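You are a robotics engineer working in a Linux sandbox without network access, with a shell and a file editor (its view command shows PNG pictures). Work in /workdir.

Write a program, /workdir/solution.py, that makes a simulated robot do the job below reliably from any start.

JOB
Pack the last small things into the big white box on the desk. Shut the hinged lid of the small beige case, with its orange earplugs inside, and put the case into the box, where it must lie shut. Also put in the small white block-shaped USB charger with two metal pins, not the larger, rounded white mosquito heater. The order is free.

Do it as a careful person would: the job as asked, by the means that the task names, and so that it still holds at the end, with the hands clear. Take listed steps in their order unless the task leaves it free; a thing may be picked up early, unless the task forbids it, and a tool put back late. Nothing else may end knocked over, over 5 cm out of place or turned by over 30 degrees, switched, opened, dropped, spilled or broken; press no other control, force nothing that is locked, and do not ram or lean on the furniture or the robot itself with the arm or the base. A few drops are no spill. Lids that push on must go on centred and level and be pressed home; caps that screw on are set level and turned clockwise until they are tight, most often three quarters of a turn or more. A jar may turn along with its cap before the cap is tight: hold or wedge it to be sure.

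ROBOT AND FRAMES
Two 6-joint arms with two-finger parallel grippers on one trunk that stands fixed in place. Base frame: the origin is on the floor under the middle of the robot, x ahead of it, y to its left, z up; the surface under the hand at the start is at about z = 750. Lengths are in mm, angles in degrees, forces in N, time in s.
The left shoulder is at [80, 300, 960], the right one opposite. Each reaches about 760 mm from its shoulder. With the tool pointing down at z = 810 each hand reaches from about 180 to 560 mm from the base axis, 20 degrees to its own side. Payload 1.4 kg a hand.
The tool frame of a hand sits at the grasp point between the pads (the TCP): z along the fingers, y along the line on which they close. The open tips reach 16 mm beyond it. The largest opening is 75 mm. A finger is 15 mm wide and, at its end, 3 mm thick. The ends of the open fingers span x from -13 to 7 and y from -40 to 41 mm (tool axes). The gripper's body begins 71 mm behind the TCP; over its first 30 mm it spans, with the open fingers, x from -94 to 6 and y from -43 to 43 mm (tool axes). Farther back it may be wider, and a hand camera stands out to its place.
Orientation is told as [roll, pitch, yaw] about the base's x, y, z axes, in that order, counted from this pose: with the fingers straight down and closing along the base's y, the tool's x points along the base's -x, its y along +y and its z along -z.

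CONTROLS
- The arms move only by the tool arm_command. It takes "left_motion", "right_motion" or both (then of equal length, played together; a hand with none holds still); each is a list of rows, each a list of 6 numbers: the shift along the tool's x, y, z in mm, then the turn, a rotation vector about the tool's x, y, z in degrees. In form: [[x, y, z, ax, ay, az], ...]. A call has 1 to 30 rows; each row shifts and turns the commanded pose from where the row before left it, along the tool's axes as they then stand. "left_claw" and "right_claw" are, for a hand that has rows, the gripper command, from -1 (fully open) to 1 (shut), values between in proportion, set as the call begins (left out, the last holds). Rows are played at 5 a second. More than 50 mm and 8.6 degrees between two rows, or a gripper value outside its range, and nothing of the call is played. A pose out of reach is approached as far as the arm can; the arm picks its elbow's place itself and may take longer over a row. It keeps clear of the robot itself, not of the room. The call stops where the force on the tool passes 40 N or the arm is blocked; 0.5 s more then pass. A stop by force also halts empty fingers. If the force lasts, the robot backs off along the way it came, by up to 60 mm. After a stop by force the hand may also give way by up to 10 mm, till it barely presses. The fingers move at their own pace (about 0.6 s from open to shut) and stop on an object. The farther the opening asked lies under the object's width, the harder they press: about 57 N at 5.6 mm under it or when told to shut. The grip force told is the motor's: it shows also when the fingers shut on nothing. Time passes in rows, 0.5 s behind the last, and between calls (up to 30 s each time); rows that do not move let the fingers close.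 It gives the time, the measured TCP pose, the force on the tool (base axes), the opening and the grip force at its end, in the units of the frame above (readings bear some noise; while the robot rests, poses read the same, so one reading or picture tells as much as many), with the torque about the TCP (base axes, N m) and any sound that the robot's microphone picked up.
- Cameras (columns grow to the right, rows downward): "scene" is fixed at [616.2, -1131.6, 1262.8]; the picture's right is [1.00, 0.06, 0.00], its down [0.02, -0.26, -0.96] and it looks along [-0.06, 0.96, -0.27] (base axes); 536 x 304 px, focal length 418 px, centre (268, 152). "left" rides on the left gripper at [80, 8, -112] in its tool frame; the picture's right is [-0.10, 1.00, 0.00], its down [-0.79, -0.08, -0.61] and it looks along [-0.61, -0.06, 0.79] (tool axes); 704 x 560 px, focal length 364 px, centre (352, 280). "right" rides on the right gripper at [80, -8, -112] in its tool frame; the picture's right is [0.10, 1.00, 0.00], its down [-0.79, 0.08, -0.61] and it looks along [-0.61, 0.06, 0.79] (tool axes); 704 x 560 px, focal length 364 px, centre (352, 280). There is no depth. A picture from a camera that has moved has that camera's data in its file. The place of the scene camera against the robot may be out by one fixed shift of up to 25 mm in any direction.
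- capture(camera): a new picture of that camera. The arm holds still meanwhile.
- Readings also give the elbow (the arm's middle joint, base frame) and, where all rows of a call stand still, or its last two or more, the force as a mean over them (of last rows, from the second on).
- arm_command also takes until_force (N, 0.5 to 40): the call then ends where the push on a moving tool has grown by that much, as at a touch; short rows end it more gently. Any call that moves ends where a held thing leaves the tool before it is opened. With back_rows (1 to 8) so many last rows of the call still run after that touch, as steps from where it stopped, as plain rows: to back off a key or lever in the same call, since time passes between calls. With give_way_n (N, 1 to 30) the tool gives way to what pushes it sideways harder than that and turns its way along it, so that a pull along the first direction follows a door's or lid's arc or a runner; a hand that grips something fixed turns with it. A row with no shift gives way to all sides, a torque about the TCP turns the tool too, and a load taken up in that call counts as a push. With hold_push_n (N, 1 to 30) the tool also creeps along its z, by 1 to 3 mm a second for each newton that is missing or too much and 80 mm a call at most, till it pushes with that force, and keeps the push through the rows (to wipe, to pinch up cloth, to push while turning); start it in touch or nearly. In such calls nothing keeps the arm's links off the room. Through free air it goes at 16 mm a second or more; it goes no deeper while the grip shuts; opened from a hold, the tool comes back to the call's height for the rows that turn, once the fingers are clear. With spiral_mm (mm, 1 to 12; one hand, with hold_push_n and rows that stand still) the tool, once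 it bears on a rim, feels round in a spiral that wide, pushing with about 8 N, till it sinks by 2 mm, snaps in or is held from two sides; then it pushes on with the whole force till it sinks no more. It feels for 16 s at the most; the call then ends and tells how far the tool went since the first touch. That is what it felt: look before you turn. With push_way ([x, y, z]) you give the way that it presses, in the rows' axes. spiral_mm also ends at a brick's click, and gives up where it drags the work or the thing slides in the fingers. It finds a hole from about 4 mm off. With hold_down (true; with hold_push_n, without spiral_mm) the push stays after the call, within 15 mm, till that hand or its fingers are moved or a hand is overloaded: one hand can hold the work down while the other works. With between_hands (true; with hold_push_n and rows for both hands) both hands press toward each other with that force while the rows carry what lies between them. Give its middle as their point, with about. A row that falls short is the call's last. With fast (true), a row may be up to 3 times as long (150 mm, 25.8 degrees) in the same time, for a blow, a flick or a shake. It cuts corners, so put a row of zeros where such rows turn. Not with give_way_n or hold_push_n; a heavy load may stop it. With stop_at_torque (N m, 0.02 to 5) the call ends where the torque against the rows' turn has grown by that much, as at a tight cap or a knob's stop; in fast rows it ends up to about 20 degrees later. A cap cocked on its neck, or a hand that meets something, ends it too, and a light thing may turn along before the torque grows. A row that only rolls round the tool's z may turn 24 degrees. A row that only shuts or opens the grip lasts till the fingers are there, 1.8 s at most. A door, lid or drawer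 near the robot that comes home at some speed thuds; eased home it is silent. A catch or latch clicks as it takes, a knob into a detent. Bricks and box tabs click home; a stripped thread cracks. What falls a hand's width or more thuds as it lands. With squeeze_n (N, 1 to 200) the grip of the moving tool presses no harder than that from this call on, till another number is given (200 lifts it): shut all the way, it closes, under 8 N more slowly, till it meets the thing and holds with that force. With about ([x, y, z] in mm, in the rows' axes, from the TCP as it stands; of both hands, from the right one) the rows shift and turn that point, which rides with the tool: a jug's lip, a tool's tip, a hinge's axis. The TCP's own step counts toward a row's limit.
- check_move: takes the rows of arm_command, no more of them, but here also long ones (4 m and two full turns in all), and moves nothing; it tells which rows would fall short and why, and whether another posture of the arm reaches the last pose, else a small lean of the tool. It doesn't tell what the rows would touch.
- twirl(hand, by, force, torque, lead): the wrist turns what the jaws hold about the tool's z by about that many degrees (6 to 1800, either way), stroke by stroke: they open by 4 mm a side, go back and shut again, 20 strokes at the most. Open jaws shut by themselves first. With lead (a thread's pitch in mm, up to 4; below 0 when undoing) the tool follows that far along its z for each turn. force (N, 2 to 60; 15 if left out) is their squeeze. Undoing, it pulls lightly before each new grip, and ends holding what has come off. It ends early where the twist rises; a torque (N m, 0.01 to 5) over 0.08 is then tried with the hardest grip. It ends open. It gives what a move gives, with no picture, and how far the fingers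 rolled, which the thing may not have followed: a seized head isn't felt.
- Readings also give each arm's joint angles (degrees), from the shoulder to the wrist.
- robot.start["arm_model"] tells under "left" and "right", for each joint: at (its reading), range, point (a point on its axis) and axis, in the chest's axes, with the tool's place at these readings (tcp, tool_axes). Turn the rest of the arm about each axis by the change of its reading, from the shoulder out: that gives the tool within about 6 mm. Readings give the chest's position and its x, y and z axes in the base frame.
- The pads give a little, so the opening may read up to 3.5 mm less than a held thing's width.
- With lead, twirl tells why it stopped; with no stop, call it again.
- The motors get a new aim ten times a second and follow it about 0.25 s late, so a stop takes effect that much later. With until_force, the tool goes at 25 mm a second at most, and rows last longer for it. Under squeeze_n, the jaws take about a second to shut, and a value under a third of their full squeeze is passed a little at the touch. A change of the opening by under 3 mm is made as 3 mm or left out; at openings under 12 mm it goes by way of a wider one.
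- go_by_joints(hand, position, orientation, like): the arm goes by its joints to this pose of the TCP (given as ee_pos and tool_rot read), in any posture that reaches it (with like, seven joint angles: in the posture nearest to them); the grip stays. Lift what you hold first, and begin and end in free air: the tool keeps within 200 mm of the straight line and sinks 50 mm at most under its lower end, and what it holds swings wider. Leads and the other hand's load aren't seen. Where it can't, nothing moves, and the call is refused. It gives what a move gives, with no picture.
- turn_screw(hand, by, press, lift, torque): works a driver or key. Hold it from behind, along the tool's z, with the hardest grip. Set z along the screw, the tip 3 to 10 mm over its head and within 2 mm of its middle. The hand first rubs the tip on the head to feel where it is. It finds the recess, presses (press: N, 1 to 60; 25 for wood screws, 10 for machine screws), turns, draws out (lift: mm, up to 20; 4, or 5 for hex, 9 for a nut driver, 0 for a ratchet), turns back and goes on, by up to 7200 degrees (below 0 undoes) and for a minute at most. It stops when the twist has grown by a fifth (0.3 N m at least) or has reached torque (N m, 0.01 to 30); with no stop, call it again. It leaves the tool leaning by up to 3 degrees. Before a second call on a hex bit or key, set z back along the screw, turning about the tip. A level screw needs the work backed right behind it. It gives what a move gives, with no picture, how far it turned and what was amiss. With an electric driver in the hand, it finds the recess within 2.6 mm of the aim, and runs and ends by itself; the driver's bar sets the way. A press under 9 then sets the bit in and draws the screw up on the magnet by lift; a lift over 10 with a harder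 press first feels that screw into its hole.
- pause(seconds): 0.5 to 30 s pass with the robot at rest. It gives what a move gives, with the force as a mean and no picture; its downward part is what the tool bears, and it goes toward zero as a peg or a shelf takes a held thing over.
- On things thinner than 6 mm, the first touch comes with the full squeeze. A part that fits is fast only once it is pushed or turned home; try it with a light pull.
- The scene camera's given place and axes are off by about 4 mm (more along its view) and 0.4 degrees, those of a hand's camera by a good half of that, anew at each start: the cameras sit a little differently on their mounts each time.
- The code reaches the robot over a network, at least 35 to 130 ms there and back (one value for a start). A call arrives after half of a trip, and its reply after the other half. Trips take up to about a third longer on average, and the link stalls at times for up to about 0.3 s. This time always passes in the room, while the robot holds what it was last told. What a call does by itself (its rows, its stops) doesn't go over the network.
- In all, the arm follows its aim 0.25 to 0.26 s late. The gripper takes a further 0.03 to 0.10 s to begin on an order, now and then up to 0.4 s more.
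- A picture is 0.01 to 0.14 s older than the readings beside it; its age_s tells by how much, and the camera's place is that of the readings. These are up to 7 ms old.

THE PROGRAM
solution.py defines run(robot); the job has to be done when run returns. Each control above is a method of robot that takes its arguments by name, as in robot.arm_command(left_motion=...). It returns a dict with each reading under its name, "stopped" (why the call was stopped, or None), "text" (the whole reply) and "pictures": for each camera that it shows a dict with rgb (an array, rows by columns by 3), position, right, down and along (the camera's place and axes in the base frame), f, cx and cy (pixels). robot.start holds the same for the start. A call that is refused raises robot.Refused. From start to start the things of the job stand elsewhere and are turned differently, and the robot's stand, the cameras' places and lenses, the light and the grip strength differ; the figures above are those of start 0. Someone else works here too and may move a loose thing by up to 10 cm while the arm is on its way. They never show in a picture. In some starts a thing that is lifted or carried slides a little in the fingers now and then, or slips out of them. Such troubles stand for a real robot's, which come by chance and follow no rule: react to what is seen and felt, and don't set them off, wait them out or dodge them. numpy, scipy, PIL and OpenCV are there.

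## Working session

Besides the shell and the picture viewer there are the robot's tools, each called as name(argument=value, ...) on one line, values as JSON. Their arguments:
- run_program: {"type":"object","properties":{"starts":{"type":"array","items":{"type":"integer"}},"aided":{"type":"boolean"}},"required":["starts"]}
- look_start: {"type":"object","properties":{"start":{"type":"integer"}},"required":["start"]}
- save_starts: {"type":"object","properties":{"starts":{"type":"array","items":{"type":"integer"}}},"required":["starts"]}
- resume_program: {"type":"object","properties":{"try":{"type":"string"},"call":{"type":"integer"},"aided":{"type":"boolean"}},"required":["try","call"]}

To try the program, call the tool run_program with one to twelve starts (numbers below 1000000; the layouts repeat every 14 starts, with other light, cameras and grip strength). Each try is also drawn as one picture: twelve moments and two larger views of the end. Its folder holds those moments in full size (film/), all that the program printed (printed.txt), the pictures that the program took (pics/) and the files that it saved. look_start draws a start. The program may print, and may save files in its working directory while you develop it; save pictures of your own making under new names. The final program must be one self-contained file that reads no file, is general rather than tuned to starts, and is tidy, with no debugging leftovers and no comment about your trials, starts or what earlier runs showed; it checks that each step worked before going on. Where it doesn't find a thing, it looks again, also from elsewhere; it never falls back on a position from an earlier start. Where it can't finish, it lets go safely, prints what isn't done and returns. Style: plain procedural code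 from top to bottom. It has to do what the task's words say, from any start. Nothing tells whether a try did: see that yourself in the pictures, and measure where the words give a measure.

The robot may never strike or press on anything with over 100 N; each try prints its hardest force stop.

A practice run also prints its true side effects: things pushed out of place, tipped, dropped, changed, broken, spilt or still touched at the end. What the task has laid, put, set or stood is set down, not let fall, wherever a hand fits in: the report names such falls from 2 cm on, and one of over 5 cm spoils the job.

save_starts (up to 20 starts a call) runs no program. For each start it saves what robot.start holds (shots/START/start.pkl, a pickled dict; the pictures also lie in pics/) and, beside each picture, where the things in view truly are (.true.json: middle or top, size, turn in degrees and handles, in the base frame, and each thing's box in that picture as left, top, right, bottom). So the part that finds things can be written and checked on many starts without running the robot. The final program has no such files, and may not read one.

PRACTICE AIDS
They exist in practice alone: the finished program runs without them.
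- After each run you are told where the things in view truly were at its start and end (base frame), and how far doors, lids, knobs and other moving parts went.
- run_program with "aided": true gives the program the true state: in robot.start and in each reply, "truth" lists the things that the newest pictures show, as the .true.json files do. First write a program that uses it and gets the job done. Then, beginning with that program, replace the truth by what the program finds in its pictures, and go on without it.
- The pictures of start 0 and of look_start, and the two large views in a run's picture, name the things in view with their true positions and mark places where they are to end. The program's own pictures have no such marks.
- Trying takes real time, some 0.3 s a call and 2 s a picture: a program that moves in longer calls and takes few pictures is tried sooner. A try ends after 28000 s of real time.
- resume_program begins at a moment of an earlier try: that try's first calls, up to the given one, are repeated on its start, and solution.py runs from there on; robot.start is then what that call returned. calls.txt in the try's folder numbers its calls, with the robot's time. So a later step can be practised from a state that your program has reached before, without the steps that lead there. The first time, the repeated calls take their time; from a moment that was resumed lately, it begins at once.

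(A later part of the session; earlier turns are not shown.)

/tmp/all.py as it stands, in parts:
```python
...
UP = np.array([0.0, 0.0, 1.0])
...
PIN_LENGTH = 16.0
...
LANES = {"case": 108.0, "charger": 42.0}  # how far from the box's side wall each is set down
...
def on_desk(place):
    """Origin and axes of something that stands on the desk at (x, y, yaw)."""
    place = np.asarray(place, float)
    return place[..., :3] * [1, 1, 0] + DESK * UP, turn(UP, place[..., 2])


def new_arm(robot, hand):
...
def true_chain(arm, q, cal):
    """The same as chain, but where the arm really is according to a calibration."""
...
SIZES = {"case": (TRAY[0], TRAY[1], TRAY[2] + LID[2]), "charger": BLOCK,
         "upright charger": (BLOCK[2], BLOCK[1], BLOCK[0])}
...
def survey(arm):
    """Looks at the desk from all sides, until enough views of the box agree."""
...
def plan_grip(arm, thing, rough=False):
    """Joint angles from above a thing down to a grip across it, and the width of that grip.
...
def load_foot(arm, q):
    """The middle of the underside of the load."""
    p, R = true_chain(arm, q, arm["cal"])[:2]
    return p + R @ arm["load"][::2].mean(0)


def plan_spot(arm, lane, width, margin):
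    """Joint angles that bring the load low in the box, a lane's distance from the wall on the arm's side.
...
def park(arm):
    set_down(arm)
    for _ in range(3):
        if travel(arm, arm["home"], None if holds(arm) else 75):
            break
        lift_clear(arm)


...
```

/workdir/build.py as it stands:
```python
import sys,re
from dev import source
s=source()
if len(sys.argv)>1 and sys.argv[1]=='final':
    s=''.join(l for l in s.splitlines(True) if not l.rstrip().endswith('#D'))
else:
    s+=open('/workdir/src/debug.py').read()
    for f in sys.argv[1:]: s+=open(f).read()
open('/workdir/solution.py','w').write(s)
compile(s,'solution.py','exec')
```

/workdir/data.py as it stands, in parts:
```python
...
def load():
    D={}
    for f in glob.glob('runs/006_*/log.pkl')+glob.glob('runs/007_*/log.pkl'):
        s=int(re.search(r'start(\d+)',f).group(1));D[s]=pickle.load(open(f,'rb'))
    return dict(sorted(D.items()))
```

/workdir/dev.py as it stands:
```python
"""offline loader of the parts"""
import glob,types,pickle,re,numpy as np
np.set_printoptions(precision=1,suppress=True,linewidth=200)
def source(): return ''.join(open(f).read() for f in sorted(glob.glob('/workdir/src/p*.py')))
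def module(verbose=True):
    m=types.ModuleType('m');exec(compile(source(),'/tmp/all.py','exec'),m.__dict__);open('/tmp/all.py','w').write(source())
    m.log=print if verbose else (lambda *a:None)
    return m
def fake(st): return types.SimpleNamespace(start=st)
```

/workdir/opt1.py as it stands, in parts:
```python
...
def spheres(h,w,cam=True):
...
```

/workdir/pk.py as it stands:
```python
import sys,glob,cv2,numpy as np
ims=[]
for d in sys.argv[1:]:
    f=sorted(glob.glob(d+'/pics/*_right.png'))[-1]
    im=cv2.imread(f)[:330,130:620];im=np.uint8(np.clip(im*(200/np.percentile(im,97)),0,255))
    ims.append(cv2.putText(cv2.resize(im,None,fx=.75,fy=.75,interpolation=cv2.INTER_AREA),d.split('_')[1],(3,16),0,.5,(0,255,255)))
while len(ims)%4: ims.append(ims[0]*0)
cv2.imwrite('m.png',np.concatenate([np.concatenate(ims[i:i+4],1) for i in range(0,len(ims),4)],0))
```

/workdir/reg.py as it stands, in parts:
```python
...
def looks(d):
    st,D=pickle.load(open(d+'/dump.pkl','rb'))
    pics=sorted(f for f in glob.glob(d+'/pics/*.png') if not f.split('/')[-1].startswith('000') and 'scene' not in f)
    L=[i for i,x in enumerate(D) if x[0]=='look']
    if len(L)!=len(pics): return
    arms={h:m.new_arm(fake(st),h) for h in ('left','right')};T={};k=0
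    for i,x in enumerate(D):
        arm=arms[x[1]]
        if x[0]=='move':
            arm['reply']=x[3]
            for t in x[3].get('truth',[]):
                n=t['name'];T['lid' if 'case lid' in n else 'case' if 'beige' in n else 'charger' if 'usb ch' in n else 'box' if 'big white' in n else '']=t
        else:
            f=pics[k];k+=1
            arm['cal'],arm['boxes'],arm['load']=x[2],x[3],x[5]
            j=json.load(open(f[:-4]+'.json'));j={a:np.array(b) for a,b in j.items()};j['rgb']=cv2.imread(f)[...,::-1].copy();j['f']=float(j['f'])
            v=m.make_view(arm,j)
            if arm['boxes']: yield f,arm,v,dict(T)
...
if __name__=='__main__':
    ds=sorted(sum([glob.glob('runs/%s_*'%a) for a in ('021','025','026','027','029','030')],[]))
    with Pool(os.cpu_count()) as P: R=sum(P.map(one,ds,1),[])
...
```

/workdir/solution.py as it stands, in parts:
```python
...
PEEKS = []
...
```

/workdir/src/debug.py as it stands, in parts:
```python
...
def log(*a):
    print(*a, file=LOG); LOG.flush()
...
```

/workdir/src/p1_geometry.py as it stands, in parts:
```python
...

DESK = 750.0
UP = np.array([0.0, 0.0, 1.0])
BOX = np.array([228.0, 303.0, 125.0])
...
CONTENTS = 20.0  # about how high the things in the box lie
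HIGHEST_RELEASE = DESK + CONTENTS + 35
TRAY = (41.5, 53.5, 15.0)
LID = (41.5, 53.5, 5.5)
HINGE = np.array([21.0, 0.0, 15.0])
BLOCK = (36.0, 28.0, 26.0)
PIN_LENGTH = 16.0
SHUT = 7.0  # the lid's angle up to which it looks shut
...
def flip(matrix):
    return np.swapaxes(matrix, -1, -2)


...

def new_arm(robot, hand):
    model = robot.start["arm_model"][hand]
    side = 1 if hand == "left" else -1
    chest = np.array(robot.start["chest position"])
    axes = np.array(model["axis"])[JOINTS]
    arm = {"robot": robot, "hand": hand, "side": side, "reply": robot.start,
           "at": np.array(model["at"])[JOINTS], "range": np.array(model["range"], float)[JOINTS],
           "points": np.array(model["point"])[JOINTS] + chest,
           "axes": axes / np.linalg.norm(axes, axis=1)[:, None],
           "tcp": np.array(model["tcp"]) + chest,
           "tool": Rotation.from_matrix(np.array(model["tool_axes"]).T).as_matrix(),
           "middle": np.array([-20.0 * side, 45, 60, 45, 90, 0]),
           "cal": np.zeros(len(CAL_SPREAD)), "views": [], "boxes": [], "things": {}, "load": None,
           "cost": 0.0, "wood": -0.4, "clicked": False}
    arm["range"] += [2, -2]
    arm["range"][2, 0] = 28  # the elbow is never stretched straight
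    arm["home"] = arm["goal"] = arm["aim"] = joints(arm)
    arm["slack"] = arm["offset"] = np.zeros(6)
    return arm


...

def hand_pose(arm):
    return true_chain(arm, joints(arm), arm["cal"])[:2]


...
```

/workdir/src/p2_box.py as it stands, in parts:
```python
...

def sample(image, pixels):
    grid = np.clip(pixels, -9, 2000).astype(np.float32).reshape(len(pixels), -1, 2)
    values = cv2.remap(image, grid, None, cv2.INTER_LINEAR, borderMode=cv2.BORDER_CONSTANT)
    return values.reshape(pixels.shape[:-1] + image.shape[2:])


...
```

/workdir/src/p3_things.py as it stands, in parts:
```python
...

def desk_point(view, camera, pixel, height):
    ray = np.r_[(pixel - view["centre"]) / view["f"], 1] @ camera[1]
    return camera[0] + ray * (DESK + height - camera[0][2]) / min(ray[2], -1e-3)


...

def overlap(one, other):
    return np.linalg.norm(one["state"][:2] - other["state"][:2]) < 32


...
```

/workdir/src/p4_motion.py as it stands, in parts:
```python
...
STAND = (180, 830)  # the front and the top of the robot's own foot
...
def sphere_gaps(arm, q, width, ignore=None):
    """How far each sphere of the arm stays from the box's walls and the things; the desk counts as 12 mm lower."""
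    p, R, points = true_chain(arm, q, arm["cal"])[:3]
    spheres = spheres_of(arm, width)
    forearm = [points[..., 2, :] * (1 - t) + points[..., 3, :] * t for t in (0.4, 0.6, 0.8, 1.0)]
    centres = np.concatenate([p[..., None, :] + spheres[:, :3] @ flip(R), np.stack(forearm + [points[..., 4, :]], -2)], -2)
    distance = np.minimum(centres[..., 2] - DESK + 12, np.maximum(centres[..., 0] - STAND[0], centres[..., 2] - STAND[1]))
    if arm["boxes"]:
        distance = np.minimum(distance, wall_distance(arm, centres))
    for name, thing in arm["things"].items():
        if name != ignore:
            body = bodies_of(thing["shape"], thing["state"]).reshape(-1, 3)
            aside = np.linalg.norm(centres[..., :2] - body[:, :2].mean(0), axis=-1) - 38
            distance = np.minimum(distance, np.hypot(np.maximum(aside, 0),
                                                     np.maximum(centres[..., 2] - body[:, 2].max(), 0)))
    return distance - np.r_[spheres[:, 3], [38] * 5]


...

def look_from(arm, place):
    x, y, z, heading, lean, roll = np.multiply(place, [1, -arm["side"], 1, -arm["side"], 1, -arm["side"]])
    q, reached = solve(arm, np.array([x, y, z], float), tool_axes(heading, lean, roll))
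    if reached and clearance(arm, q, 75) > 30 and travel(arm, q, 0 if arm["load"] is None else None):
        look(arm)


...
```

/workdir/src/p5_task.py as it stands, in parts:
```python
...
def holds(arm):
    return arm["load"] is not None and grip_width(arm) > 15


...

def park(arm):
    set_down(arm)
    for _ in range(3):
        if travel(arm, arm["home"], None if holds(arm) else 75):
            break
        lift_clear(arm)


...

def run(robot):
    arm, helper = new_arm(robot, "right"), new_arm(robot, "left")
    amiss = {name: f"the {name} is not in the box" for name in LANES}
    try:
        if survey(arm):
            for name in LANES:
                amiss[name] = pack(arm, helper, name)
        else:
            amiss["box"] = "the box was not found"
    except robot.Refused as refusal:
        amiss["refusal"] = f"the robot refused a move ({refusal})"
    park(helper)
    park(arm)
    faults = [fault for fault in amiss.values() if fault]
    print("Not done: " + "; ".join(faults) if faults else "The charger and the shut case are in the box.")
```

```bash
cd /workdir; python3 sm.py 031; python3 pk.py runs/031_*; grep -n -E "spot|entry|down|follow|grip plan|still" runs/031_start41/log.txt | head -70
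```

```text
start40 t236 lid2 grip3 entry2  | | news ['3044 0', '2176 0']
start41 t227 lid2 grip3 entry2  | | news ['2648 0', '2180 0']
start42 t212 lid2 grip3 entry2  | | news ['1368 0', '1200 0']
start43 t233 lid2 grip3 entry2  | | news ['2372 0', '1988 0']
start44 t208 lid2 grip3 entry2  | | news ['712 0', '2644 0']
start45 t221 lid2 grip3 entry2  | | news ['3520 0', '2392 0']
start46 t231 lid2 grip3 entry2  | | news ['3560 0', '2280 0']
start47 t222 lid2 grip3 entry2  | | news ['1340 0', '1716 0']
start48 t229 lid2 grip3 entry2  | | news ['1628 0', '2488 0']
start49 t240 lid2 grip3 entry2  | | news ['2384 0', '2252 0']
start50 t226 lid2 grip3 entry2  | | news ['1776 0', '1988 0']
start51 t226 lid2 grip3 entry2  | | news ['1408 0', '1844 0']
73: still there [ 3.3 -3.   0.1  0.3 -0.4] 0.91
77:  follow [-0.1 -0.2 -0.5] [ 0.  -0.  -0.   0.   0.   0.1]
79:  follow [-0.7 -0.6 -1.3] [ 0.  -0.  -0.2  0.   0.   0.2]
81:  follow [-0.4 -0.3 -0.9] [ 0.  -0.1 -0.2 -0.   0.1  0.2]
83:  follow [-0.5  0.3  0.2] [ 0.  -0.1 -0.1 -0.1  0.1  0.3]
85:  follow [ 0.5 -0.7 -0.2] [ 0.1 -0.1  0.  -0.3  0.2  0.4]
103: still there [-2.1 -0.8 -0.1  0.3 -0. ] 0.67
109:  follow [-3.7 -1.4 -9.7] [-0.   0.4 -0.3  0.2 -0.   0. ]
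111:  follow [-1.1 -0.9 -4.9] [ 0.   0.1 -0.2  0.2  0.2  0.1]
113:  follow [-0.  -0.5 -1.4] [ 0.   0.1 -0.2  0.1  0.2  0.1]
115:  follow [-0.2 -0.6 -0.9] [ 0.  -0.  -0.1  0.   0.1  0.1]
117:  follow [-0.2 -0.9 -1.4] [ 0.1 -0.2  0.  -0.2  0.1  0.1]
119:  follow [0.2 0.6 1.6] [ 0.1 -0.1  0.1 -0.2  0.1 -0. ]
127: grip plan 0 50 0 7 2.3 21.0
128: grip plan 0 50 0 7 2.3 21.0
135: still there [-2.3  1.7 -0.1 -1.8 -0. ] 0.91
136: grip plan 0 50 0 7 2.3 21.0
145:  spot [729. -53. 795.] [21. 81. 28. 16. 97. 15.  0.] -0.0
158:  spot [728. -55. 794.] [21. 81. 28. 16. 98. 15.  0.] -0.0
162: entry [[706.0, -65.0, 934.0], [722.0, -60.0, 855.0], [725.0, -60.0, 810.0]] [59. 52. 46. 34. 21. 13.  8.  9.  7.] [21. 81. 28. 16. 98. 15.]
164:  follow [-4.  -1.3 -8.2] [-0.  -0.2  0.  -0.6 -0.  -0.2]
166:  follow [-1.1 -0.2 -3.6] [-0.  -0.3  0.  -0.8  0.  -0.3]
168:  follow [-0.9 -0.7 -1. ] [-0.  -0.3  0.  -0.9 -0.1 -0.4]
170:  follow [-0.6 -0.9 -0.9] [-0.  -0.3  0.  -1.  -0.2 -0.5]
172:  follow [ 1.6 -0.4 -2.8] [ 0.  -0.5  0.  -0.6 -0.2 -0.5]
174:  follow [1.2 0.2 0.3] [ 0.  -0.6  0.  -0.4 -0.2 -0.6]
176:  follow [-0.9 -0.2  1.6] [ 0.  -0.5  0.  -0.5 -0.2 -0.6]
178:  follow [-1.1 -0.3  2.2] [ 0.  -0.3  0.  -0.8 -0.2 -0.6]
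180: down True [724.3 -59.9 812.3] 8.0
183:  follow [ 0.   0.1 -0.6] [ 0.  -0.4  0.  -0.7 -0.2 -0.6]
185:  follow [ 0.1 -1.2 -3. ] [ 0.1 -0.5  0.  -0.6 -0.3 -0.7]
187:  follow [ 0.4 -1.1  0.2] [ 0.1 -0.5  0.  -0.5 -0.3 -0.7]
189:  follow [-0.1 -0.2  0.9] [ 0.1 -0.5  0.  -0.4 -0.3 -0.6]
191:  follow [0.7 0.1 3.5] [ 0.1 -0.4  0.  -0.3 -0.3 -0.5]
193:  follow [0.6 0.2 5.6] [ 0.1 -0.2  0.  -0.2 -0.3 -0.4]
195:  follow [-0.9 -0.3 -6.8] [ 0.1 -0.5  0.  -0.2 -0.2 -0.3]
197:  follow [-0.7 -1.3  1.2] [ 0.2 -0.4  0.  -0.4 -0.2 -0.2]
217: grip plan 0 50 0 0 0.0 27.0
218: grip plan 0 50 0 0 0.0 27.0
225: still there [-0.1 -1.3 -0.4 -0.  -0.5] 1.0
226: grip plan 0 50 0 0 0.0 27.0
235:  spot [ 728. -119.  789.] [ 20.  81.  28.  23. 112.  13.   0.] -0.0
248:  spot [ 730. -119.  790.] [ 20.  81.  28.  22. 112.  13.   0.] 0.0
252: entry [[701.0, -119.0, 931.0], [717.0, -115.0, 853.0], [721.0, -114.0, 808.0]] [37. 23. 18. 16. 12.  8.  8.  8.  7.] [ 20.  81.  28.  22. 112.  13.]
254:  follow [-2.5 -1.9 -3.8] [ 0.  -0.1  0.  -0.4 -0.1 -0.1]
256:  follow [-0.5 -1.1  1.9] [ 0.   0.   0.  -0.5 -0.2 -0.2]
258:  follow [-0.5  0.1 -1.3] [ 0.  -0.   0.  -0.6 -0.2 -0.3]
260:  follow [-1.1 -0.1 -4.3] [ 0.  -0.2  0.  -0.7 -0.3 -0.4]
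262:  follow [ 0.2 -0.9 -2.3] [ 0.  -0.3  0.  -0.5 -0.3 -0.2]
264:  follow [0.8 0.6 4.5] [ 0.  -0.1  0.  -0.5 -0.3 -0.1]
266:  follow [-1.4 -0.5 -1.2] [-0.  -0.2  0.  -0.6 -0.4 -0.1]
268:  follow [-0.2  0.   1.7] [-0.1 -0.1  0.  -0.7 -0.5  0. ]
270: down True [ 721.2 -113.5  810. ] 7.8
273:  follow [ 1.1 -0.6 -2.6] [-0.  -0.3  0.  -0.4 -0.5  0.1]
275:  follow [2.6 0.1 5.1] [ 0.  -0.1  0.  -0.  -0.6  0.2]
277:  follow [ 0.2 -0.9 -1.2] [ 0.  -0.2  0.   0.  -0.6  0.3]
279:  follow [ 0.2 -0.5  3.6] [ 0.1 -0.   0.  -0.1 -0.6  0.4]
281:  follow [ 0.1 -0.6 -3. ] [ 0.1 -0.2  0.   0.  -0.6  0.4]
283:  follow [ 0.3 -0.6 -2.2] [ 0.1 -0.3  0.   0.1 -0.5  0.5]
285:  follow [ 0.2 -0.5  1.5] [ 0.1 -0.2  0.   0.1 -0.5  0.6]
287:  follow [0.4 0.8 2.6] [ 0.1 -0.1  0.   0.2 -0.5  0.7]
```

View /workdir/m.png

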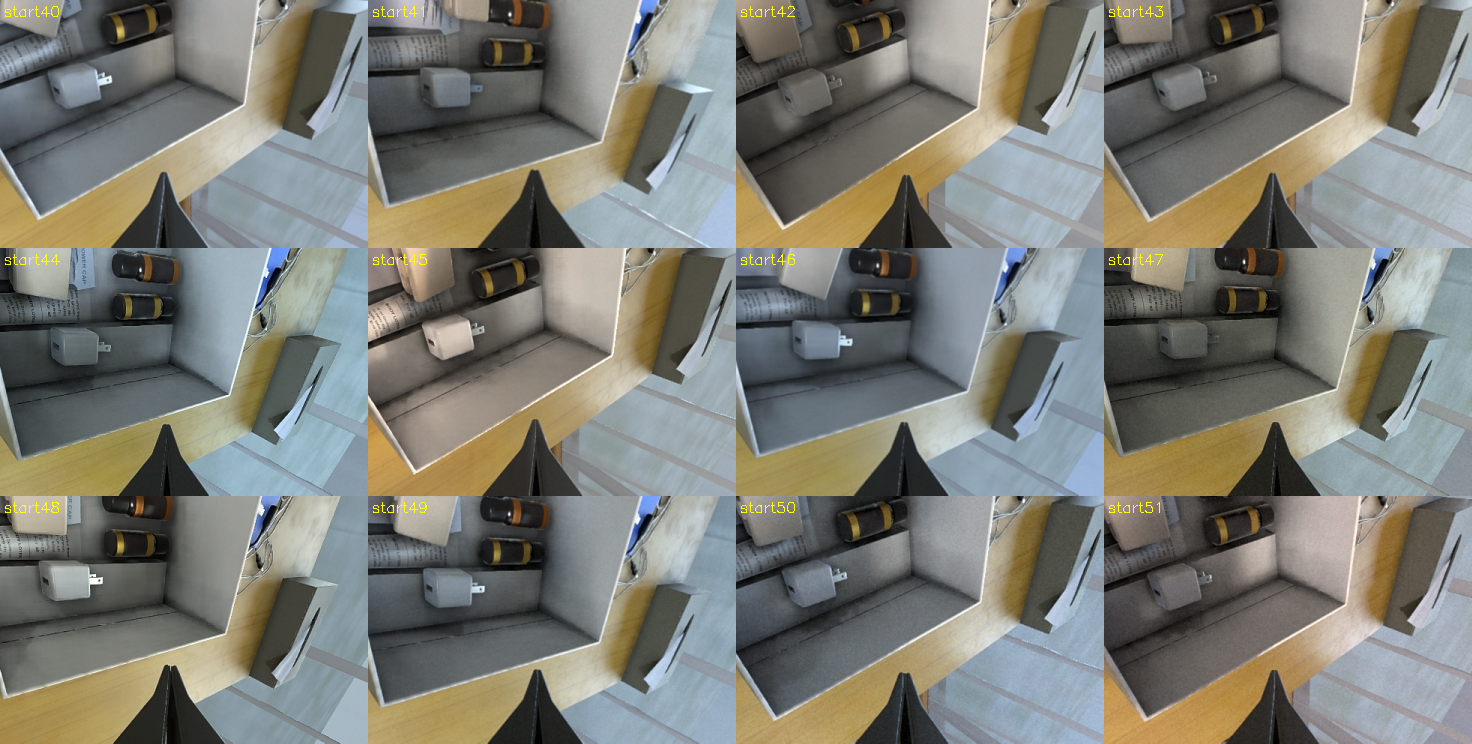

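```bash
cd /workdir && cat > t39.py <<'EOF'
from dev import *
import sys
m=module(False)
for d in sorted(sum([glob.glob('runs/%s_*'%a) for a in sys.argv[1:]],[]),key=lambda d:int(d.split('start')[1])):
    L=open(d+'/log.txt').read()
    st,D=pickle.load(open(d+'/dump.pkl','rb'))
    sp=re.findall(r'spot \[([^\]]*)\] \[([^\]]*)\][^\n]*\n(?:(?!  spot)[^\n]*\n)*? entry',L)
    x=[x for x in D if x[0]=='look' and x[1]=='right'][-1]
    print(d[5:],' | '.join(' '.join(a.replace('.','').split())+' q '+' '.join(b.replace('.','').split()) for a,b in sp[:2]),'box',x[3][-1][:2].round(),'cal',x[2][[1,2,3,24,26]].round(1))
EOF
python3 t39.py 031 027 025
```

```text
027_start0 689 -112 776 q 17 73 41 20 97 15 0 | 696 -169 772 q 16 73 41 22 110 6 1 box [729. -61.] cal [ 0.6  0.6  0.5  8.  -1.7]
025_start1 700 -70 778 q 21 78 30 24 100 19 0 | 703 -126 776 q 21 76 34 23 112 12 0 box [730. -18.] cal [ 0.1  0.7  1.   2.6 -1.1]
027_start2 668 -73 775 q 22 70 45 14 101 21 0 | 691 -129 775 q 21 69 48 9 114 10 0 box [718. -20.] cal [ 2.3 -3.8 10.  -3.2 -1. ]
025_start4 712 -61 780 q 21 80 28 23 101 20 0 | 715 -116 786 q 21 80 28 25 118 14 0 box [735.  -8.] cal [ 1.2  0.1 -1.4  7.9 -1.3]
025_start6 699 -67 776 q 21 79 30 24 101 22 0 box [741. -10.] cal [ 0.2 -0.   1.7  1.1 -1.1]
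025_start8 704 -59 781 q 22 80 29 23 102 18 1 | 705 -116 774 q 21 80 28 27 115 11 0 box [730.  -7.] cal [ 0.2  0.   0.7  3.  -1. ]
025_start9 708 -76 781 q 20 79 30 23 98 19 0 | 708 -132 777 q 20 79 30 25 112 12 0 box [735. -24.] cal [ 0.4  0.3  0.6  5.6 -1.1]
025_start10 701 -57 780 q 22 77 33 20 104 20 2 | 701 -113 777 q 22 78 30 25 115 13 0 box [725.  -4.] cal [ 1.3  0.   1.   9.1 -1.6]
027_start11 724 -55 790 q 21 81 28 17 100 11 0 | 732 -110 790 q 21 81 28 21 116 8 0 box [749.  -3.] cal [ 2.5 -1.7 -3.1 11.5 -1.8]
025_start11 734 -54 794 q 21 81 28 17 99 11 0 | 734 -109 793 q 21 81 28 21 116 10 0 box [749.  -1.] cal [ 1.8 -1.3 -3.2  9.1 -1.3]
027_start24 689 -58 779 q 22 76 35 19 104 19 1 | 696 -115 775 q 21 77 33 24 114 11 0 box [725.  -7.] cal [ 0.9  0.6  0.6  6.2 -1.3]
027_start25 720 -52 793 q 21 81 28 19 100 12 0 | 730 -107 790 q 21 80 28 21 115 9 0 box [749.   0.] cal [ 2.8 -1.5 -3.5 15.1 -1.6]
027_start27 724 -61 791 q 20 81 28 19 98 16 0 | 731 -117 788 q 20 80 28 22 113 13 0 box [751. -10.] cal [ 2.1 -1.  -3.8 12.1 -1.6]
031_start40 710 -62 784 q 21 80 28 22 98 17 0 | 716 -127 778 q 20 80 28 26 113 10 0 box [741. -19.] cal [ 0.3  0.9 -2.4  4.4 -1.1]
031_start41 728 -55 794 q 21 81 28 16 98 15 0 | 730 -119 790 q 20 81 28 22 112 13 0 box [750. -12.] cal [ 1.6 -1.4 -2.8  7.6 -1.7]
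031_start42 693 -103 776 q 18 75 37 22 98 16 0 | 693 -169 771 q 16 73 40 23 109 6 0 box [729. -61.] cal [ 0.2  0.8  0.4  4.6 -1.4]
031_start43 695 -63 782 q 22 78 32 21 101 20 1 | 699 -128 775 q 21 75 37 21 113 10 0 box [728. -20.] cal [-0.6  1.5  0.8  0.3 -0.8]
031_start44 681 -60 777 q 23 74 38 16 102 21 0 | 684 -128 773 q 22 68 51 8 116 12 0 box [714. -20.] cal [ 1.9 -1.9  8.4  2.  -0.7]
031_start45 715 -44 788 q 22 81 28 19 101 11 0 | 721 -109 783 q 21 80 28 22 116 6 0 box [741.  -1.] cal [-0.  -0.1 -1.4 -0.1 -0.6]
031_start46 708 -52 785 q 22 80 28 21 101 19 0 | 717 -115 780 q 21 80 28 24 115 13 0 box [738.  -7.] cal [ 1.3 -0.9 -0.6  3.7 -1.3]
031_start47 708 -55 784 q 21 80 29 21 100 21 0 | 716 -120 779 q 20 80 28 25 113 14 0 box [740. -12.] cal [ 0.9 -0.3 -1.5  3.4 -1. ]
031_start48 693 -61 778 q 22 77 33 20 101 22 1 | 700 -125 776 q 21 75 37 22 112 13 0 box [729. -17.] cal [ 0.1  0.4  0.9 -0.7 -0.7]
031_start49 703 -62 783 q 21 80 28 23 99 20 0 | 708 -127 777 q 20 79 29 26 112 12 0 box [737. -19.] cal [ 0.2  0.2 -0.2  0.6 -0.8]
031_start50 698 -51 784 q 22 78 30 22 101 17 0 | 703 -116 776 q 21 79 28 27 114 10 0 box [732.  -8.] cal [ 0.6  0.5 -0.5  2.4 -0.9]
031_start51 702 -67 781 q 21 79 30 22 99 19 1 | 705 -132 775 q 20 77 33 24 111 10 0 box [736. -25.] cal [-0.   0.5  0.2  0.6 -0.5]
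```

```bash
cd /workdir && cat > x7.py <<'EOF'

def predicted(arm, name):
    thing = arm["things"].get(name)
    if thing is None: return "unseen"
    thing = dict(thing, state=thing["state"] * [1, 1, 1, 0, 1])
    plan = plan_grip(arm, thing)
    if plan is None: return "no grip"
    p, R = true_chain(arm, plan[0][-1], arm["cal"])[:2]
    origin, axes = on_desk(thing["state"][:3])
    size = np.add(SIZES[thing["shape"]], [2 * PIN_LENGTH * (thing["shape"] == "charger"), 0, 0])
    block = np.mgrid[-0.5:0.6:0.5, -0.5:0.6:0.5, 0:2].reshape(3, -1).T * size
    arm["load"] = (block @ axes.T + origin + thing["state"][4] * UP - p) @ R
    q = plan_spot(arm, LANES[name], plan[1] + 7, 8)
    out = "no spot" if q is None else load_foot(arm, q).round()
    arm["load"] = None
    return out
def main(robot):
    for hand in ("right", "left"):
        arm = new_arm(robot, hand)
        survey(arm)
        print(hand, arm["boxes"][-1].round(), predicted(arm, "case"), predicted(arm, "charger"))
        park(arm)
EOF
python3 build.py x7.py
```

```text
(no output)
```

run_program(starts=[41,25,27,45,44], aided=true)

```text
start 41: the program ran to its end; ended at 57 s after 30 calls; force stops 0; side effects: none; picture: runs/032_start41/film.png
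truly, at the start (base frame, mm): earplug case lid middle [508.0, 50.0, 785.0], turned to 100.0 degrees (shut 0.0, open 115.0); beige earplug case middle [480.0, 50.0, 757.0], turned -90.0 degrees; big white box middle [736.0, -13.0, 812.0], turned -91.0 degrees; white usb charger middle [500.0, -130.0, 763.0], turned -89.0 degrees; orange earplug middle [474.0, 50.0, 759.0], turned 0.0 degrees; orange earplug middle [486.0, 50.0, 759.0], turned -179.0 degrees; white carton of cotton pads middle [668.0, 122.0, 762.0], turned -91.0 degrees; flat white carton of floss middle [733.0, 121.0, 758.0], turned -91.0 degrees; thick white supply flex middle [614.0, 612.0, 738.0]; slim white toothbrush carton middle [739.0, 53.0, 762.0], turned -91.0 degrees; cap of the shampoo tube middle [722.0, 21.0, 767.0], turned -92.0 degrees
truly, at the end (base frame, mm): earplug case lid middle [508.0, 50.0, 785.0], turned to 100.0 degrees (shut 0.0, open 115.0); beige earplug case middle [480.0, 50.0, 757.0], turned -90.0 degrees; big white box middle [736.0, -13.0, 812.0], turned -91.0 degrees; white usb charger middle [500.0, -130.0, 763.0], turned -89.0 degrees; orange earplug middle [474.0, 50.0, 759.0], turned 0.0 degrees; orange earplug middle [486.0, 50.0, 759.0], turned -179.0 degrees; white carton of cotton pads middle [668.0, 122.0, 762.0], turned -91.0 degrees; flat white carton of floss middle [733.0, 121.0, 758.0], turned -91.0 degrees; broad white shoe cloth carton middle [735.0, -136.0, 762.0], turned -91.0 degrees; thick white supply flex middle [614.0, 612.0, 738.0]; slim white toothbrush carton middle [739.0, 53.0, 762.0], turned -91.0 degrees; cap of the shampoo tube middle [722.0, 21.0, 767.0], turned -92.0 degrees
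truly, parts that move: earplug case lid turns from 0 (shut) to 115 (open) degrees: 100 at the start, 100 to 100 on the way, 100 at the end
right [746. -12.  -1.] [719. -55. 787.] [ 727. -120.  782.]
left [726.   0.  -1.] [693.  44. 779.] no grip

start 25: the program ran to its end; ended at 58 s after 30 calls; force stops 0; side effects: none; picture: runs/032_start25/film.png
truly, at the start (base frame, mm): earplug case lid middle [508.0, 50.0, 785.0], turned to 100.0 degrees (shut 0.0, open 115.0); beige earplug case middle [480.0, 50.0, 757.0], turned -90.0 degrees; big white box middle [736.0, -13.0, 812.0], turned -91.0 degrees; white usb charger middle [500.0, -130.0, 763.0], turned -89.0 degrees; orange earplug middle [474.0, 50.0, 759.0], turned 0.0 degrees; orange earplug middle [486.0, 50.0, 759.0], turned -179.0 degrees; white carton of cotton pads middle [668.0, 122.0, 762.0], turned -91.0 degrees; pale pouch with a shower cap middle [686.0, -49.0, 759.0]; flat white carton of floss middle [733.0, 121.0, 758.0], turned -91.0 degrees; thick white supply flex middle [614.0, 612.0, 738.0]; slim white toothbrush carton middle [739.0, 53.0, 762.0], turned -91.0 degrees
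truly, at the end (base frame, mm): earplug case lid middle [508.0, 50.0, 785.0], turned to 100.0 degrees (shut 0.0, open 115.0); beige earplug case middle [480.0, 50.0, 757.0], turned -90.0 degrees; big white box middle [736.0, -13.0, 812.0], turned -91.0 degrees; white usb charger middle [500.0, -130.0, 763.0], turned -89.0 degrees; orange earplug middle [474.0, 50.0, 759.0], turned 0.0 degrees; orange earplug middle [486.0, 50.0, 759.0], turned -179.0 degrees; white carton of cotton pads middle [668.0, 122.0, 762.0], turned -91.0 degrees; broad white shoe cloth carton middle [735.0, -136.0, 762.0], turned -91.0 degrees; pale pouch with a shower cap middle [686.0, -49.0, 759.0]; flat white carton of floss middle [733.0, 121.0, 758.0], turned -91.0 degrees; thick white supply flex middle [614.0, 612.0, 738.0]; slim white toothbrush carton middle [739.0, 53.0, 762.0], turned -91.0 degrees
truly, parts that move: earplug case lid turns from 0 (shut) to 115 (open) degrees: 100 at the start, 100 to 100 on the way, 100 at the end
right [744.  -0.  -0.] [719. -44. 789.] [ 728. -108.  784.]
left [749. -12.  -1.] [730.  33. 793.] no grip

start 27: the program ran to its end; ended at 60 s after 30 calls; force stops 0; side effects: none; picture: runs/032_start27/film.png
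truly, at the start (base frame, mm): earplug case lid middle [508.0, 50.0, 785.0], turned to 100.0 degrees (shut 0.0, open 115.0); beige earplug case middle [480.0, 50.0, 757.0], turned -90.0 degrees; big white box middle [736.0, -13.0, 812.0], turned -91.0 degrees; white usb charger middle [500.0, -130.0, 763.0], turned -89.0 degrees; orange earplug middle [474.0, 50.0, 759.0], turned 0.0 degrees; orange earplug middle [486.0, 50.0, 759.0], turned -179.0 degrees; thick white supply flex middle [614.0, 612.0, 738.0]
truly, at the end (base frame, mm): earplug case lid middle [508.0, 50.0, 785.0], turned to 100.0 degrees (shut 0.0, open 115.0); beige earplug case middle [480.0, 50.0, 757.0], turned -90.0 degrees; big white box middle [736.0, -13.0, 812.0], turned -91.0 degrees; white usb charger middle [500.0, -130.0, 763.0], turned -89.0 degrees; orange earplug middle [474.0, 50.0, 759.0], turned 0.0 degrees; orange earplug middle [486.0, 50.0, 759.0], turned -179.0 degrees; broad white shoe cloth carton middle [735.0, -136.0, 762.0], turned -91.0 degrees; thick white supply flex middle [614.0, 612.0, 738.0]
truly, parts that move: earplug case lid turns from 0 (shut) to 115 (open) degrees: 100 at the start, 100 to 100 on the way, 100 at the end
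right [743. -11.  -1.] [715. -55. 786.] [ 724. -119.  781.]
left [728.   0.  -1.] [699.  44. 782.] no grip

start 45: the program ran to its end; ended at 57 s after 30 calls; force stops 0; side effects: none; picture: runs/032_start45/film.png
truly, at the start (base frame, mm): earplug case lid middle [508.0, 50.0, 785.0], turned to 100.0 degrees (shut 0.0, open 115.0); beige earplug case middle [480.0, 50.0, 757.0], turned -90.0 degrees; big white box middle [736.0, -13.0, 812.0], turned -91.0 degrees; white usb charger middle [500.0, -130.0, 763.0], turned -89.0 degrees; orange earplug middle [474.0, 50.0, 759.0], turned 0.0 degrees; orange earplug middle [486.0, 50.0, 759.0], turned -179.0 degrees; white carton of cotton pads middle [668.0, 122.0, 762.0], turned -91.0 degrees; flat white carton of floss middle [733.0, 121.0, 758.0], turned -91.0 degrees; thick white supply flex middle [614.0, 612.0, 738.0]; slim white toothbrush carton middle [739.0, 53.0, 762.0], turned -91.0 degrees
truly, at the end (base frame, mm): earplug case lid middle [508.0, 50.0, 785.0], turned to 100.0 degrees (shut 0.0, open 115.0); beige earplug case middle [480.0, 50.0, 757.0], turned -90.0 degrees; big white box middle [736.0, -13.0, 812.0], turned -91.0 degrees; white usb charger middle [500.0, -130.0, 763.0], turned -89.0 degrees; orange earplug middle [474.0, 50.0, 759.0], turned 0.0 degrees; orange earplug middle [486.0, 50.0, 759.0], turned -179.0 degrees; white carton of cotton pads middle [668.0, 122.0, 762.0], turned -91.0 degrees; broad white shoe cloth carton middle [735.0, -136.0, 762.0], turned -91.0 degrees; flat white carton of floss middle [733.0, 121.0, 758.0], turned -91.0 degrees; thick white supply flex middle [614.0, 612.0, 738.0]; slim white toothbrush carton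 middle [739.0, 53.0, 762.0], turned -91.0 degrees
truly, parts that move: earplug case lid turns from 0 (shut) to 115 (open) degrees: 100 at the start, 100 to 100 on the way, 100 at the end
right [741.   3.  -0.] [714. -41. 786.] [ 723. -106.  781.]
left [735. -12.  -1.] [708.  33. 786.] no grip

start 44: the program ran to its end; ended at 55 s after 30 calls; force stops 0; side effects: none; picture: runs/032_start44/film.png
truly, at the start (base frame, mm): earplug case lid middle [508.0, 50.0, 785.0], turned to 100.0 degrees (shut 0.0, open 115.0); beige earplug case middle [480.0, 50.0, 757.0], turned -90.0 degrees; big white box middle [736.0, -13.0, 812.0], turned -91.0 degrees; white usb charger middle [500.0, -130.0, 763.0], turned -89.0 degrees; orange earplug middle [474.0, 50.0, 759.0], turned 0.0 degrees; orange earplug middle [486.0, 50.0, 759.0], turned -179.0 degrees; cap of the body lotion tube middle [637.0, -95.0, 767.0], turned -91.0 degrees; white tube of body lotion middle [690.0, -95.0, 760.0], turned -91.0 degrees; broad white shoe cloth carton middle [735.0, -136.0, 762.0], turned -91.0 degrees; pale pouch with a shower cap middle [686.0, -49.0, 759.0]; thick white supply flex middle [614.0, 612.0, 738.0]
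truly, at the end (base frame, mm): earplug case lid middle [508.0, 50.0, 785.0], turned to 100.0 degrees (shut 0.0, open 115.0); beige earplug case middle [480.0, 50.0, 757.0], turned -90.0 degrees; big white box middle [736.0, -13.0, 812.0], turned -91.0 degrees; white usb charger middle [500.0, -130.0, 763.0], turned -89.0 degrees; orange earplug middle [474.0, 50.0, 759.0], turned 0.0 degrees; orange earplug middle [486.0, 50.0, 759.0], turned -179.0 degrees; cap of the body lotion tube middle [637.0, -95.0, 767.0], turned -91.0 degrees; white tube of body lotion middle [690.0, -95.0, 760.0], turned -91.0 degrees; broad white shoe cloth carton middle [735.0, -136.0, 762.0], turned -91.0 degrees; pale pouch with a shower cap middle [686.0, -49.0, 759.0]; thick white supply flex middle [614.0, 612.0, 738.0]
truly, parts that move: earplug case lid turns from 0 (shut) to 115 (open) degrees: 100 at the start, 100 to 100 on the way, 100 at the end
right [710. -21.  -2.] [668. -63. 774.] [ 678. -129.  772.]
left [739. -12.  -1.] [715.  33. 787.] no grip
```

```bash
cd /workdir && sed -i 's/^HIGHEST_RELEASE = DESK + CONTENTS + 35/HIGHEST_RELEASE = DESK + CONTENTS + 40/' src/p1_geometry.py && python3 build.py final && wc -l solution.py && awk 'length>120{print FILENAME": "FNR": "length}' solution.py; python3 -m pyflakes solution.py 2>&1 | head; python3 - <<'EOF'
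import ast,re,collections
s=open('/workdir/solution.py').read();t=ast.parse(s)
names=collections.Counter(re.findall(r'\b\w+\b',s))
for n in t.body:
    if isinstance(n,ast.FunctionDef):
        if names[n.name]<2: print('unused fn',n.name)
        st={x.id for x in ast.walk(n) if isinstance(x,ast.Name) and isinstance(x.ctx,ast.Store)}|{a.arg for a in n.args.args}
        ld={x.id for x in ast.walk(n) if isinstance(x,ast.Name) and isinstance(x.ctx,ast.Load)}
        if st-ld-{'_'}: print(n.name,'unused',st-ld-{'_'})
    elif isinstance(n,ast.Assign):
        for x in n.targets:
            if names[x.id]<2: print('unused',x.id)
print([k for k in set(re.findall(r'"([a-z ]+)"',s)) if s.count('"%s"'%k)==1])
print(re.findall(r'.*(?:log\(|trace\(|PEEKS|pickle|open\().*',s))
print([n.name for n in t.body if isinstance(n,ast.FunctionDef) and not ast.get_docstring(n)])
EOF
grep -n -B3 '^# ----' solution.py | head -60
```

```text
1240 solution.py
solution.py: 625: 123
solution.py: 626: 122
python3.13: No module named pyflakes
['position', 'maxiter', 'fun', 'ftol', 'the box was not found', 'heard', 'type', 'ineq', 'cx', 'jac', 'axis', 'match', 'along', 'red', 'cy', 'point', 'cauchy', 'chest position', 'down', 'click', 'force', 'refusal']
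['            "blue": np.log(rgb[..., 2] / rgb[..., 1]), "red": np.log(rgb[..., 0] / rgb[..., 1]),', '            "light": np.log(cv2.GaussianBlur(picture["rgb"].mean(2, np.float32), (0, 0), 0.6) + 8)}', '    lit = (view["light"] > np.log(35)) & (view["free"] > 0)', '    return {"q": q, "stand": len(arm["boxes"]), "colours": np.log(colours + 10),']
['rotation', 'rotation_vector', 'flip', 'apply', 'wrap', 'new_arm', 'joints', 'grip_width', 'hand_pose', 'project', 'sample', 'camera_of', 'mark_errors', 'outline_errors', 'desk_point', 'overlap', 'to_box', 'wall_distance', 'clearance', 'command', 'set_grip', 'rest', 'look_from', 'look_at', 'holds', 'release', 'park', 'run']
31-                   1.3, 1.3, 1.3, 0.2, 0.2, 0.2, 10, 1.2, 1.2]
32-
33-
34:# ---------------------------------------------------------------- geometry and kinematics
--
156-    return q, miss < 0.5
157-
158-
159:# ---------------------------------------------------------------- pictures
--
220-    return apply(flip(axes), camera[0] - origin), camera[1] @ axes
221-
222-
223:# ---------------------------------------------------------------- the box and the calibration
--
394-    return False
395-
396-
397:# ---------------------------------------------------------------- the case and the charger
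--
579-    return found
580-
581-
582:# ---------------------------------------------------------------- moving
--
763-    return play(arm, path if reached.all() else [joints(arm) - [0, height / 9, 0, 0, 0, 0]], step=20.0)
764-
765-
766:# ---------------------------------------------------------------- looking
--
853-    return None
854-
855-
856:# ---------------------------------------------------------------- shutting the lid
--
911-    arm["things"]["case"] = dict(case, state=np.r_[case["state"][:3], last, 0])
912-
913-
914:# ---------------------------------------------------------------- picking up
--
1015-        set_down(arm, 40)
1016-
1017-
1018:# ---------------------------------------------------------------- setting down in the box
--
1166-    return (4 * new.sum(), 4 * orange.sum()) if 4 * new.sum() < 8000 else (0, 0)
1167-
1168-
1169:# ---------------------------------------------------------------- the job
```

```bash
cd /workdir && python3 - <<'EOF'
def sub(f,*pairs):
    s=open(f).read()
    for a,b in pairs:
        assert s.count(a)==1,(f,a,s.count(a))
        s=s.replace(a,b)
    open(f,'w').write(s)
sub('src/p1_geometry.py',
 ('def new_arm(robot, hand):\n','def new_arm(robot, hand):\n    """All that is known of one arm: its joints, its calibration, what it has seen and what it holds."""\n'),
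 ('def hand_pose(arm):\n','def hand_pose(arm):\n    """Where the tool really is now."""\n'),
 ('DESK = 750.0\n','DESK = 750.0\n'),
 ('TRAY = (41.5, 53.5, 15.0)\n','TRAY = (41.5, 53.5, 15.0)  # the lower half of the case\n'),
 ('BLOCK = (36.0, 28.0, 26.0)\n','BLOCK = (36.0, 28.0, 26.0)  # the charger without its pins\n'))
sub('src/p2_box.py',
 ('''np.log(rgb[..., 2] / rgb[..., 1]), "red": np.log(rgb[..., 0] / rgb[..., 1]),''','''np.log(rgb[..., 2] / rgb[..., 1]),'''),
 ('def sample(image, pixels):\n','def sample(image, pixels):\n    """An image\'s values between its pixels; zero outside it."""\n'))
sub('src/p3_things.py',
 ('def desk_point(view, camera, pixel, height):\n','def desk_point(view, camera, pixel, height):\n    """Where a pixel\'s ray is at a height over the desk."""\n'),
 ('def overlap(one, other):\n','def overlap(one, other):\n    """Whether two fits lie too close together to be different things."""\n'))
sub('src/p4_motion.py',
 ('''    forearm = [points[..., 2, :] * (1 - t) + points[..., 3, :] * t for t in (0.4, 0.6, 0.8, 1.0)]
    centres = np.concatenate([p[..., None, :] + spheres[:, :3] @ flip(R), np.stack(forearm + [points[..., 4, :]], -2)], -2)
    distance = np.minimum(centres[..., 2] - DESK + 12, np.maximum(centres[..., 0] - STAND[0], centres[..., 2] - STAND[1]))
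''','''    links = [points[..., 2, :] * (1 - t) + points[..., 3, :] * t for t in (0.4, 0.6, 0.8, 1.0)] + [points[..., 4, :]]
    centres = np.concatenate([p[..., None, :] + spheres[:, :3] @ flip(R), np.stack(links, -2)], -2)
    distance = np.maximum(centres[..., 0] - STAND[0], centres[..., 2] - STAND[1])
    distance = np.minimum(distance, centres[..., 2] - DESK + 12)
'''),
 ('def look_from(arm, place):\n','def look_from(arm, place):\n    """Looks from one of the places above, mirrored for the left hand, if it can be reached."""\n'))
sub('src/p5_task.py',
 ('def park(arm):\n','def park(arm):\n    """Puts down whatever the hand holds and takes it back to where it began."""\n'),
 ('def run(robot):\n','def run(robot):\n    """The right hand packs; the left one only fetches what the right one cannot get at."""\n'))
EOF
python3 build.py final && awk 'length>120{print FILENAME": "FNR": "length}' solution.py; grep -n 'to_box' src/*.py; mkdir -p old/src_v5 && cp src/*.py old/src_v5/; python3 build.py
```

```text
src/p4_motion.py:27:def to_box(arm, points):
src/p4_motion.py:33:    local = to_box(arm, points)
```

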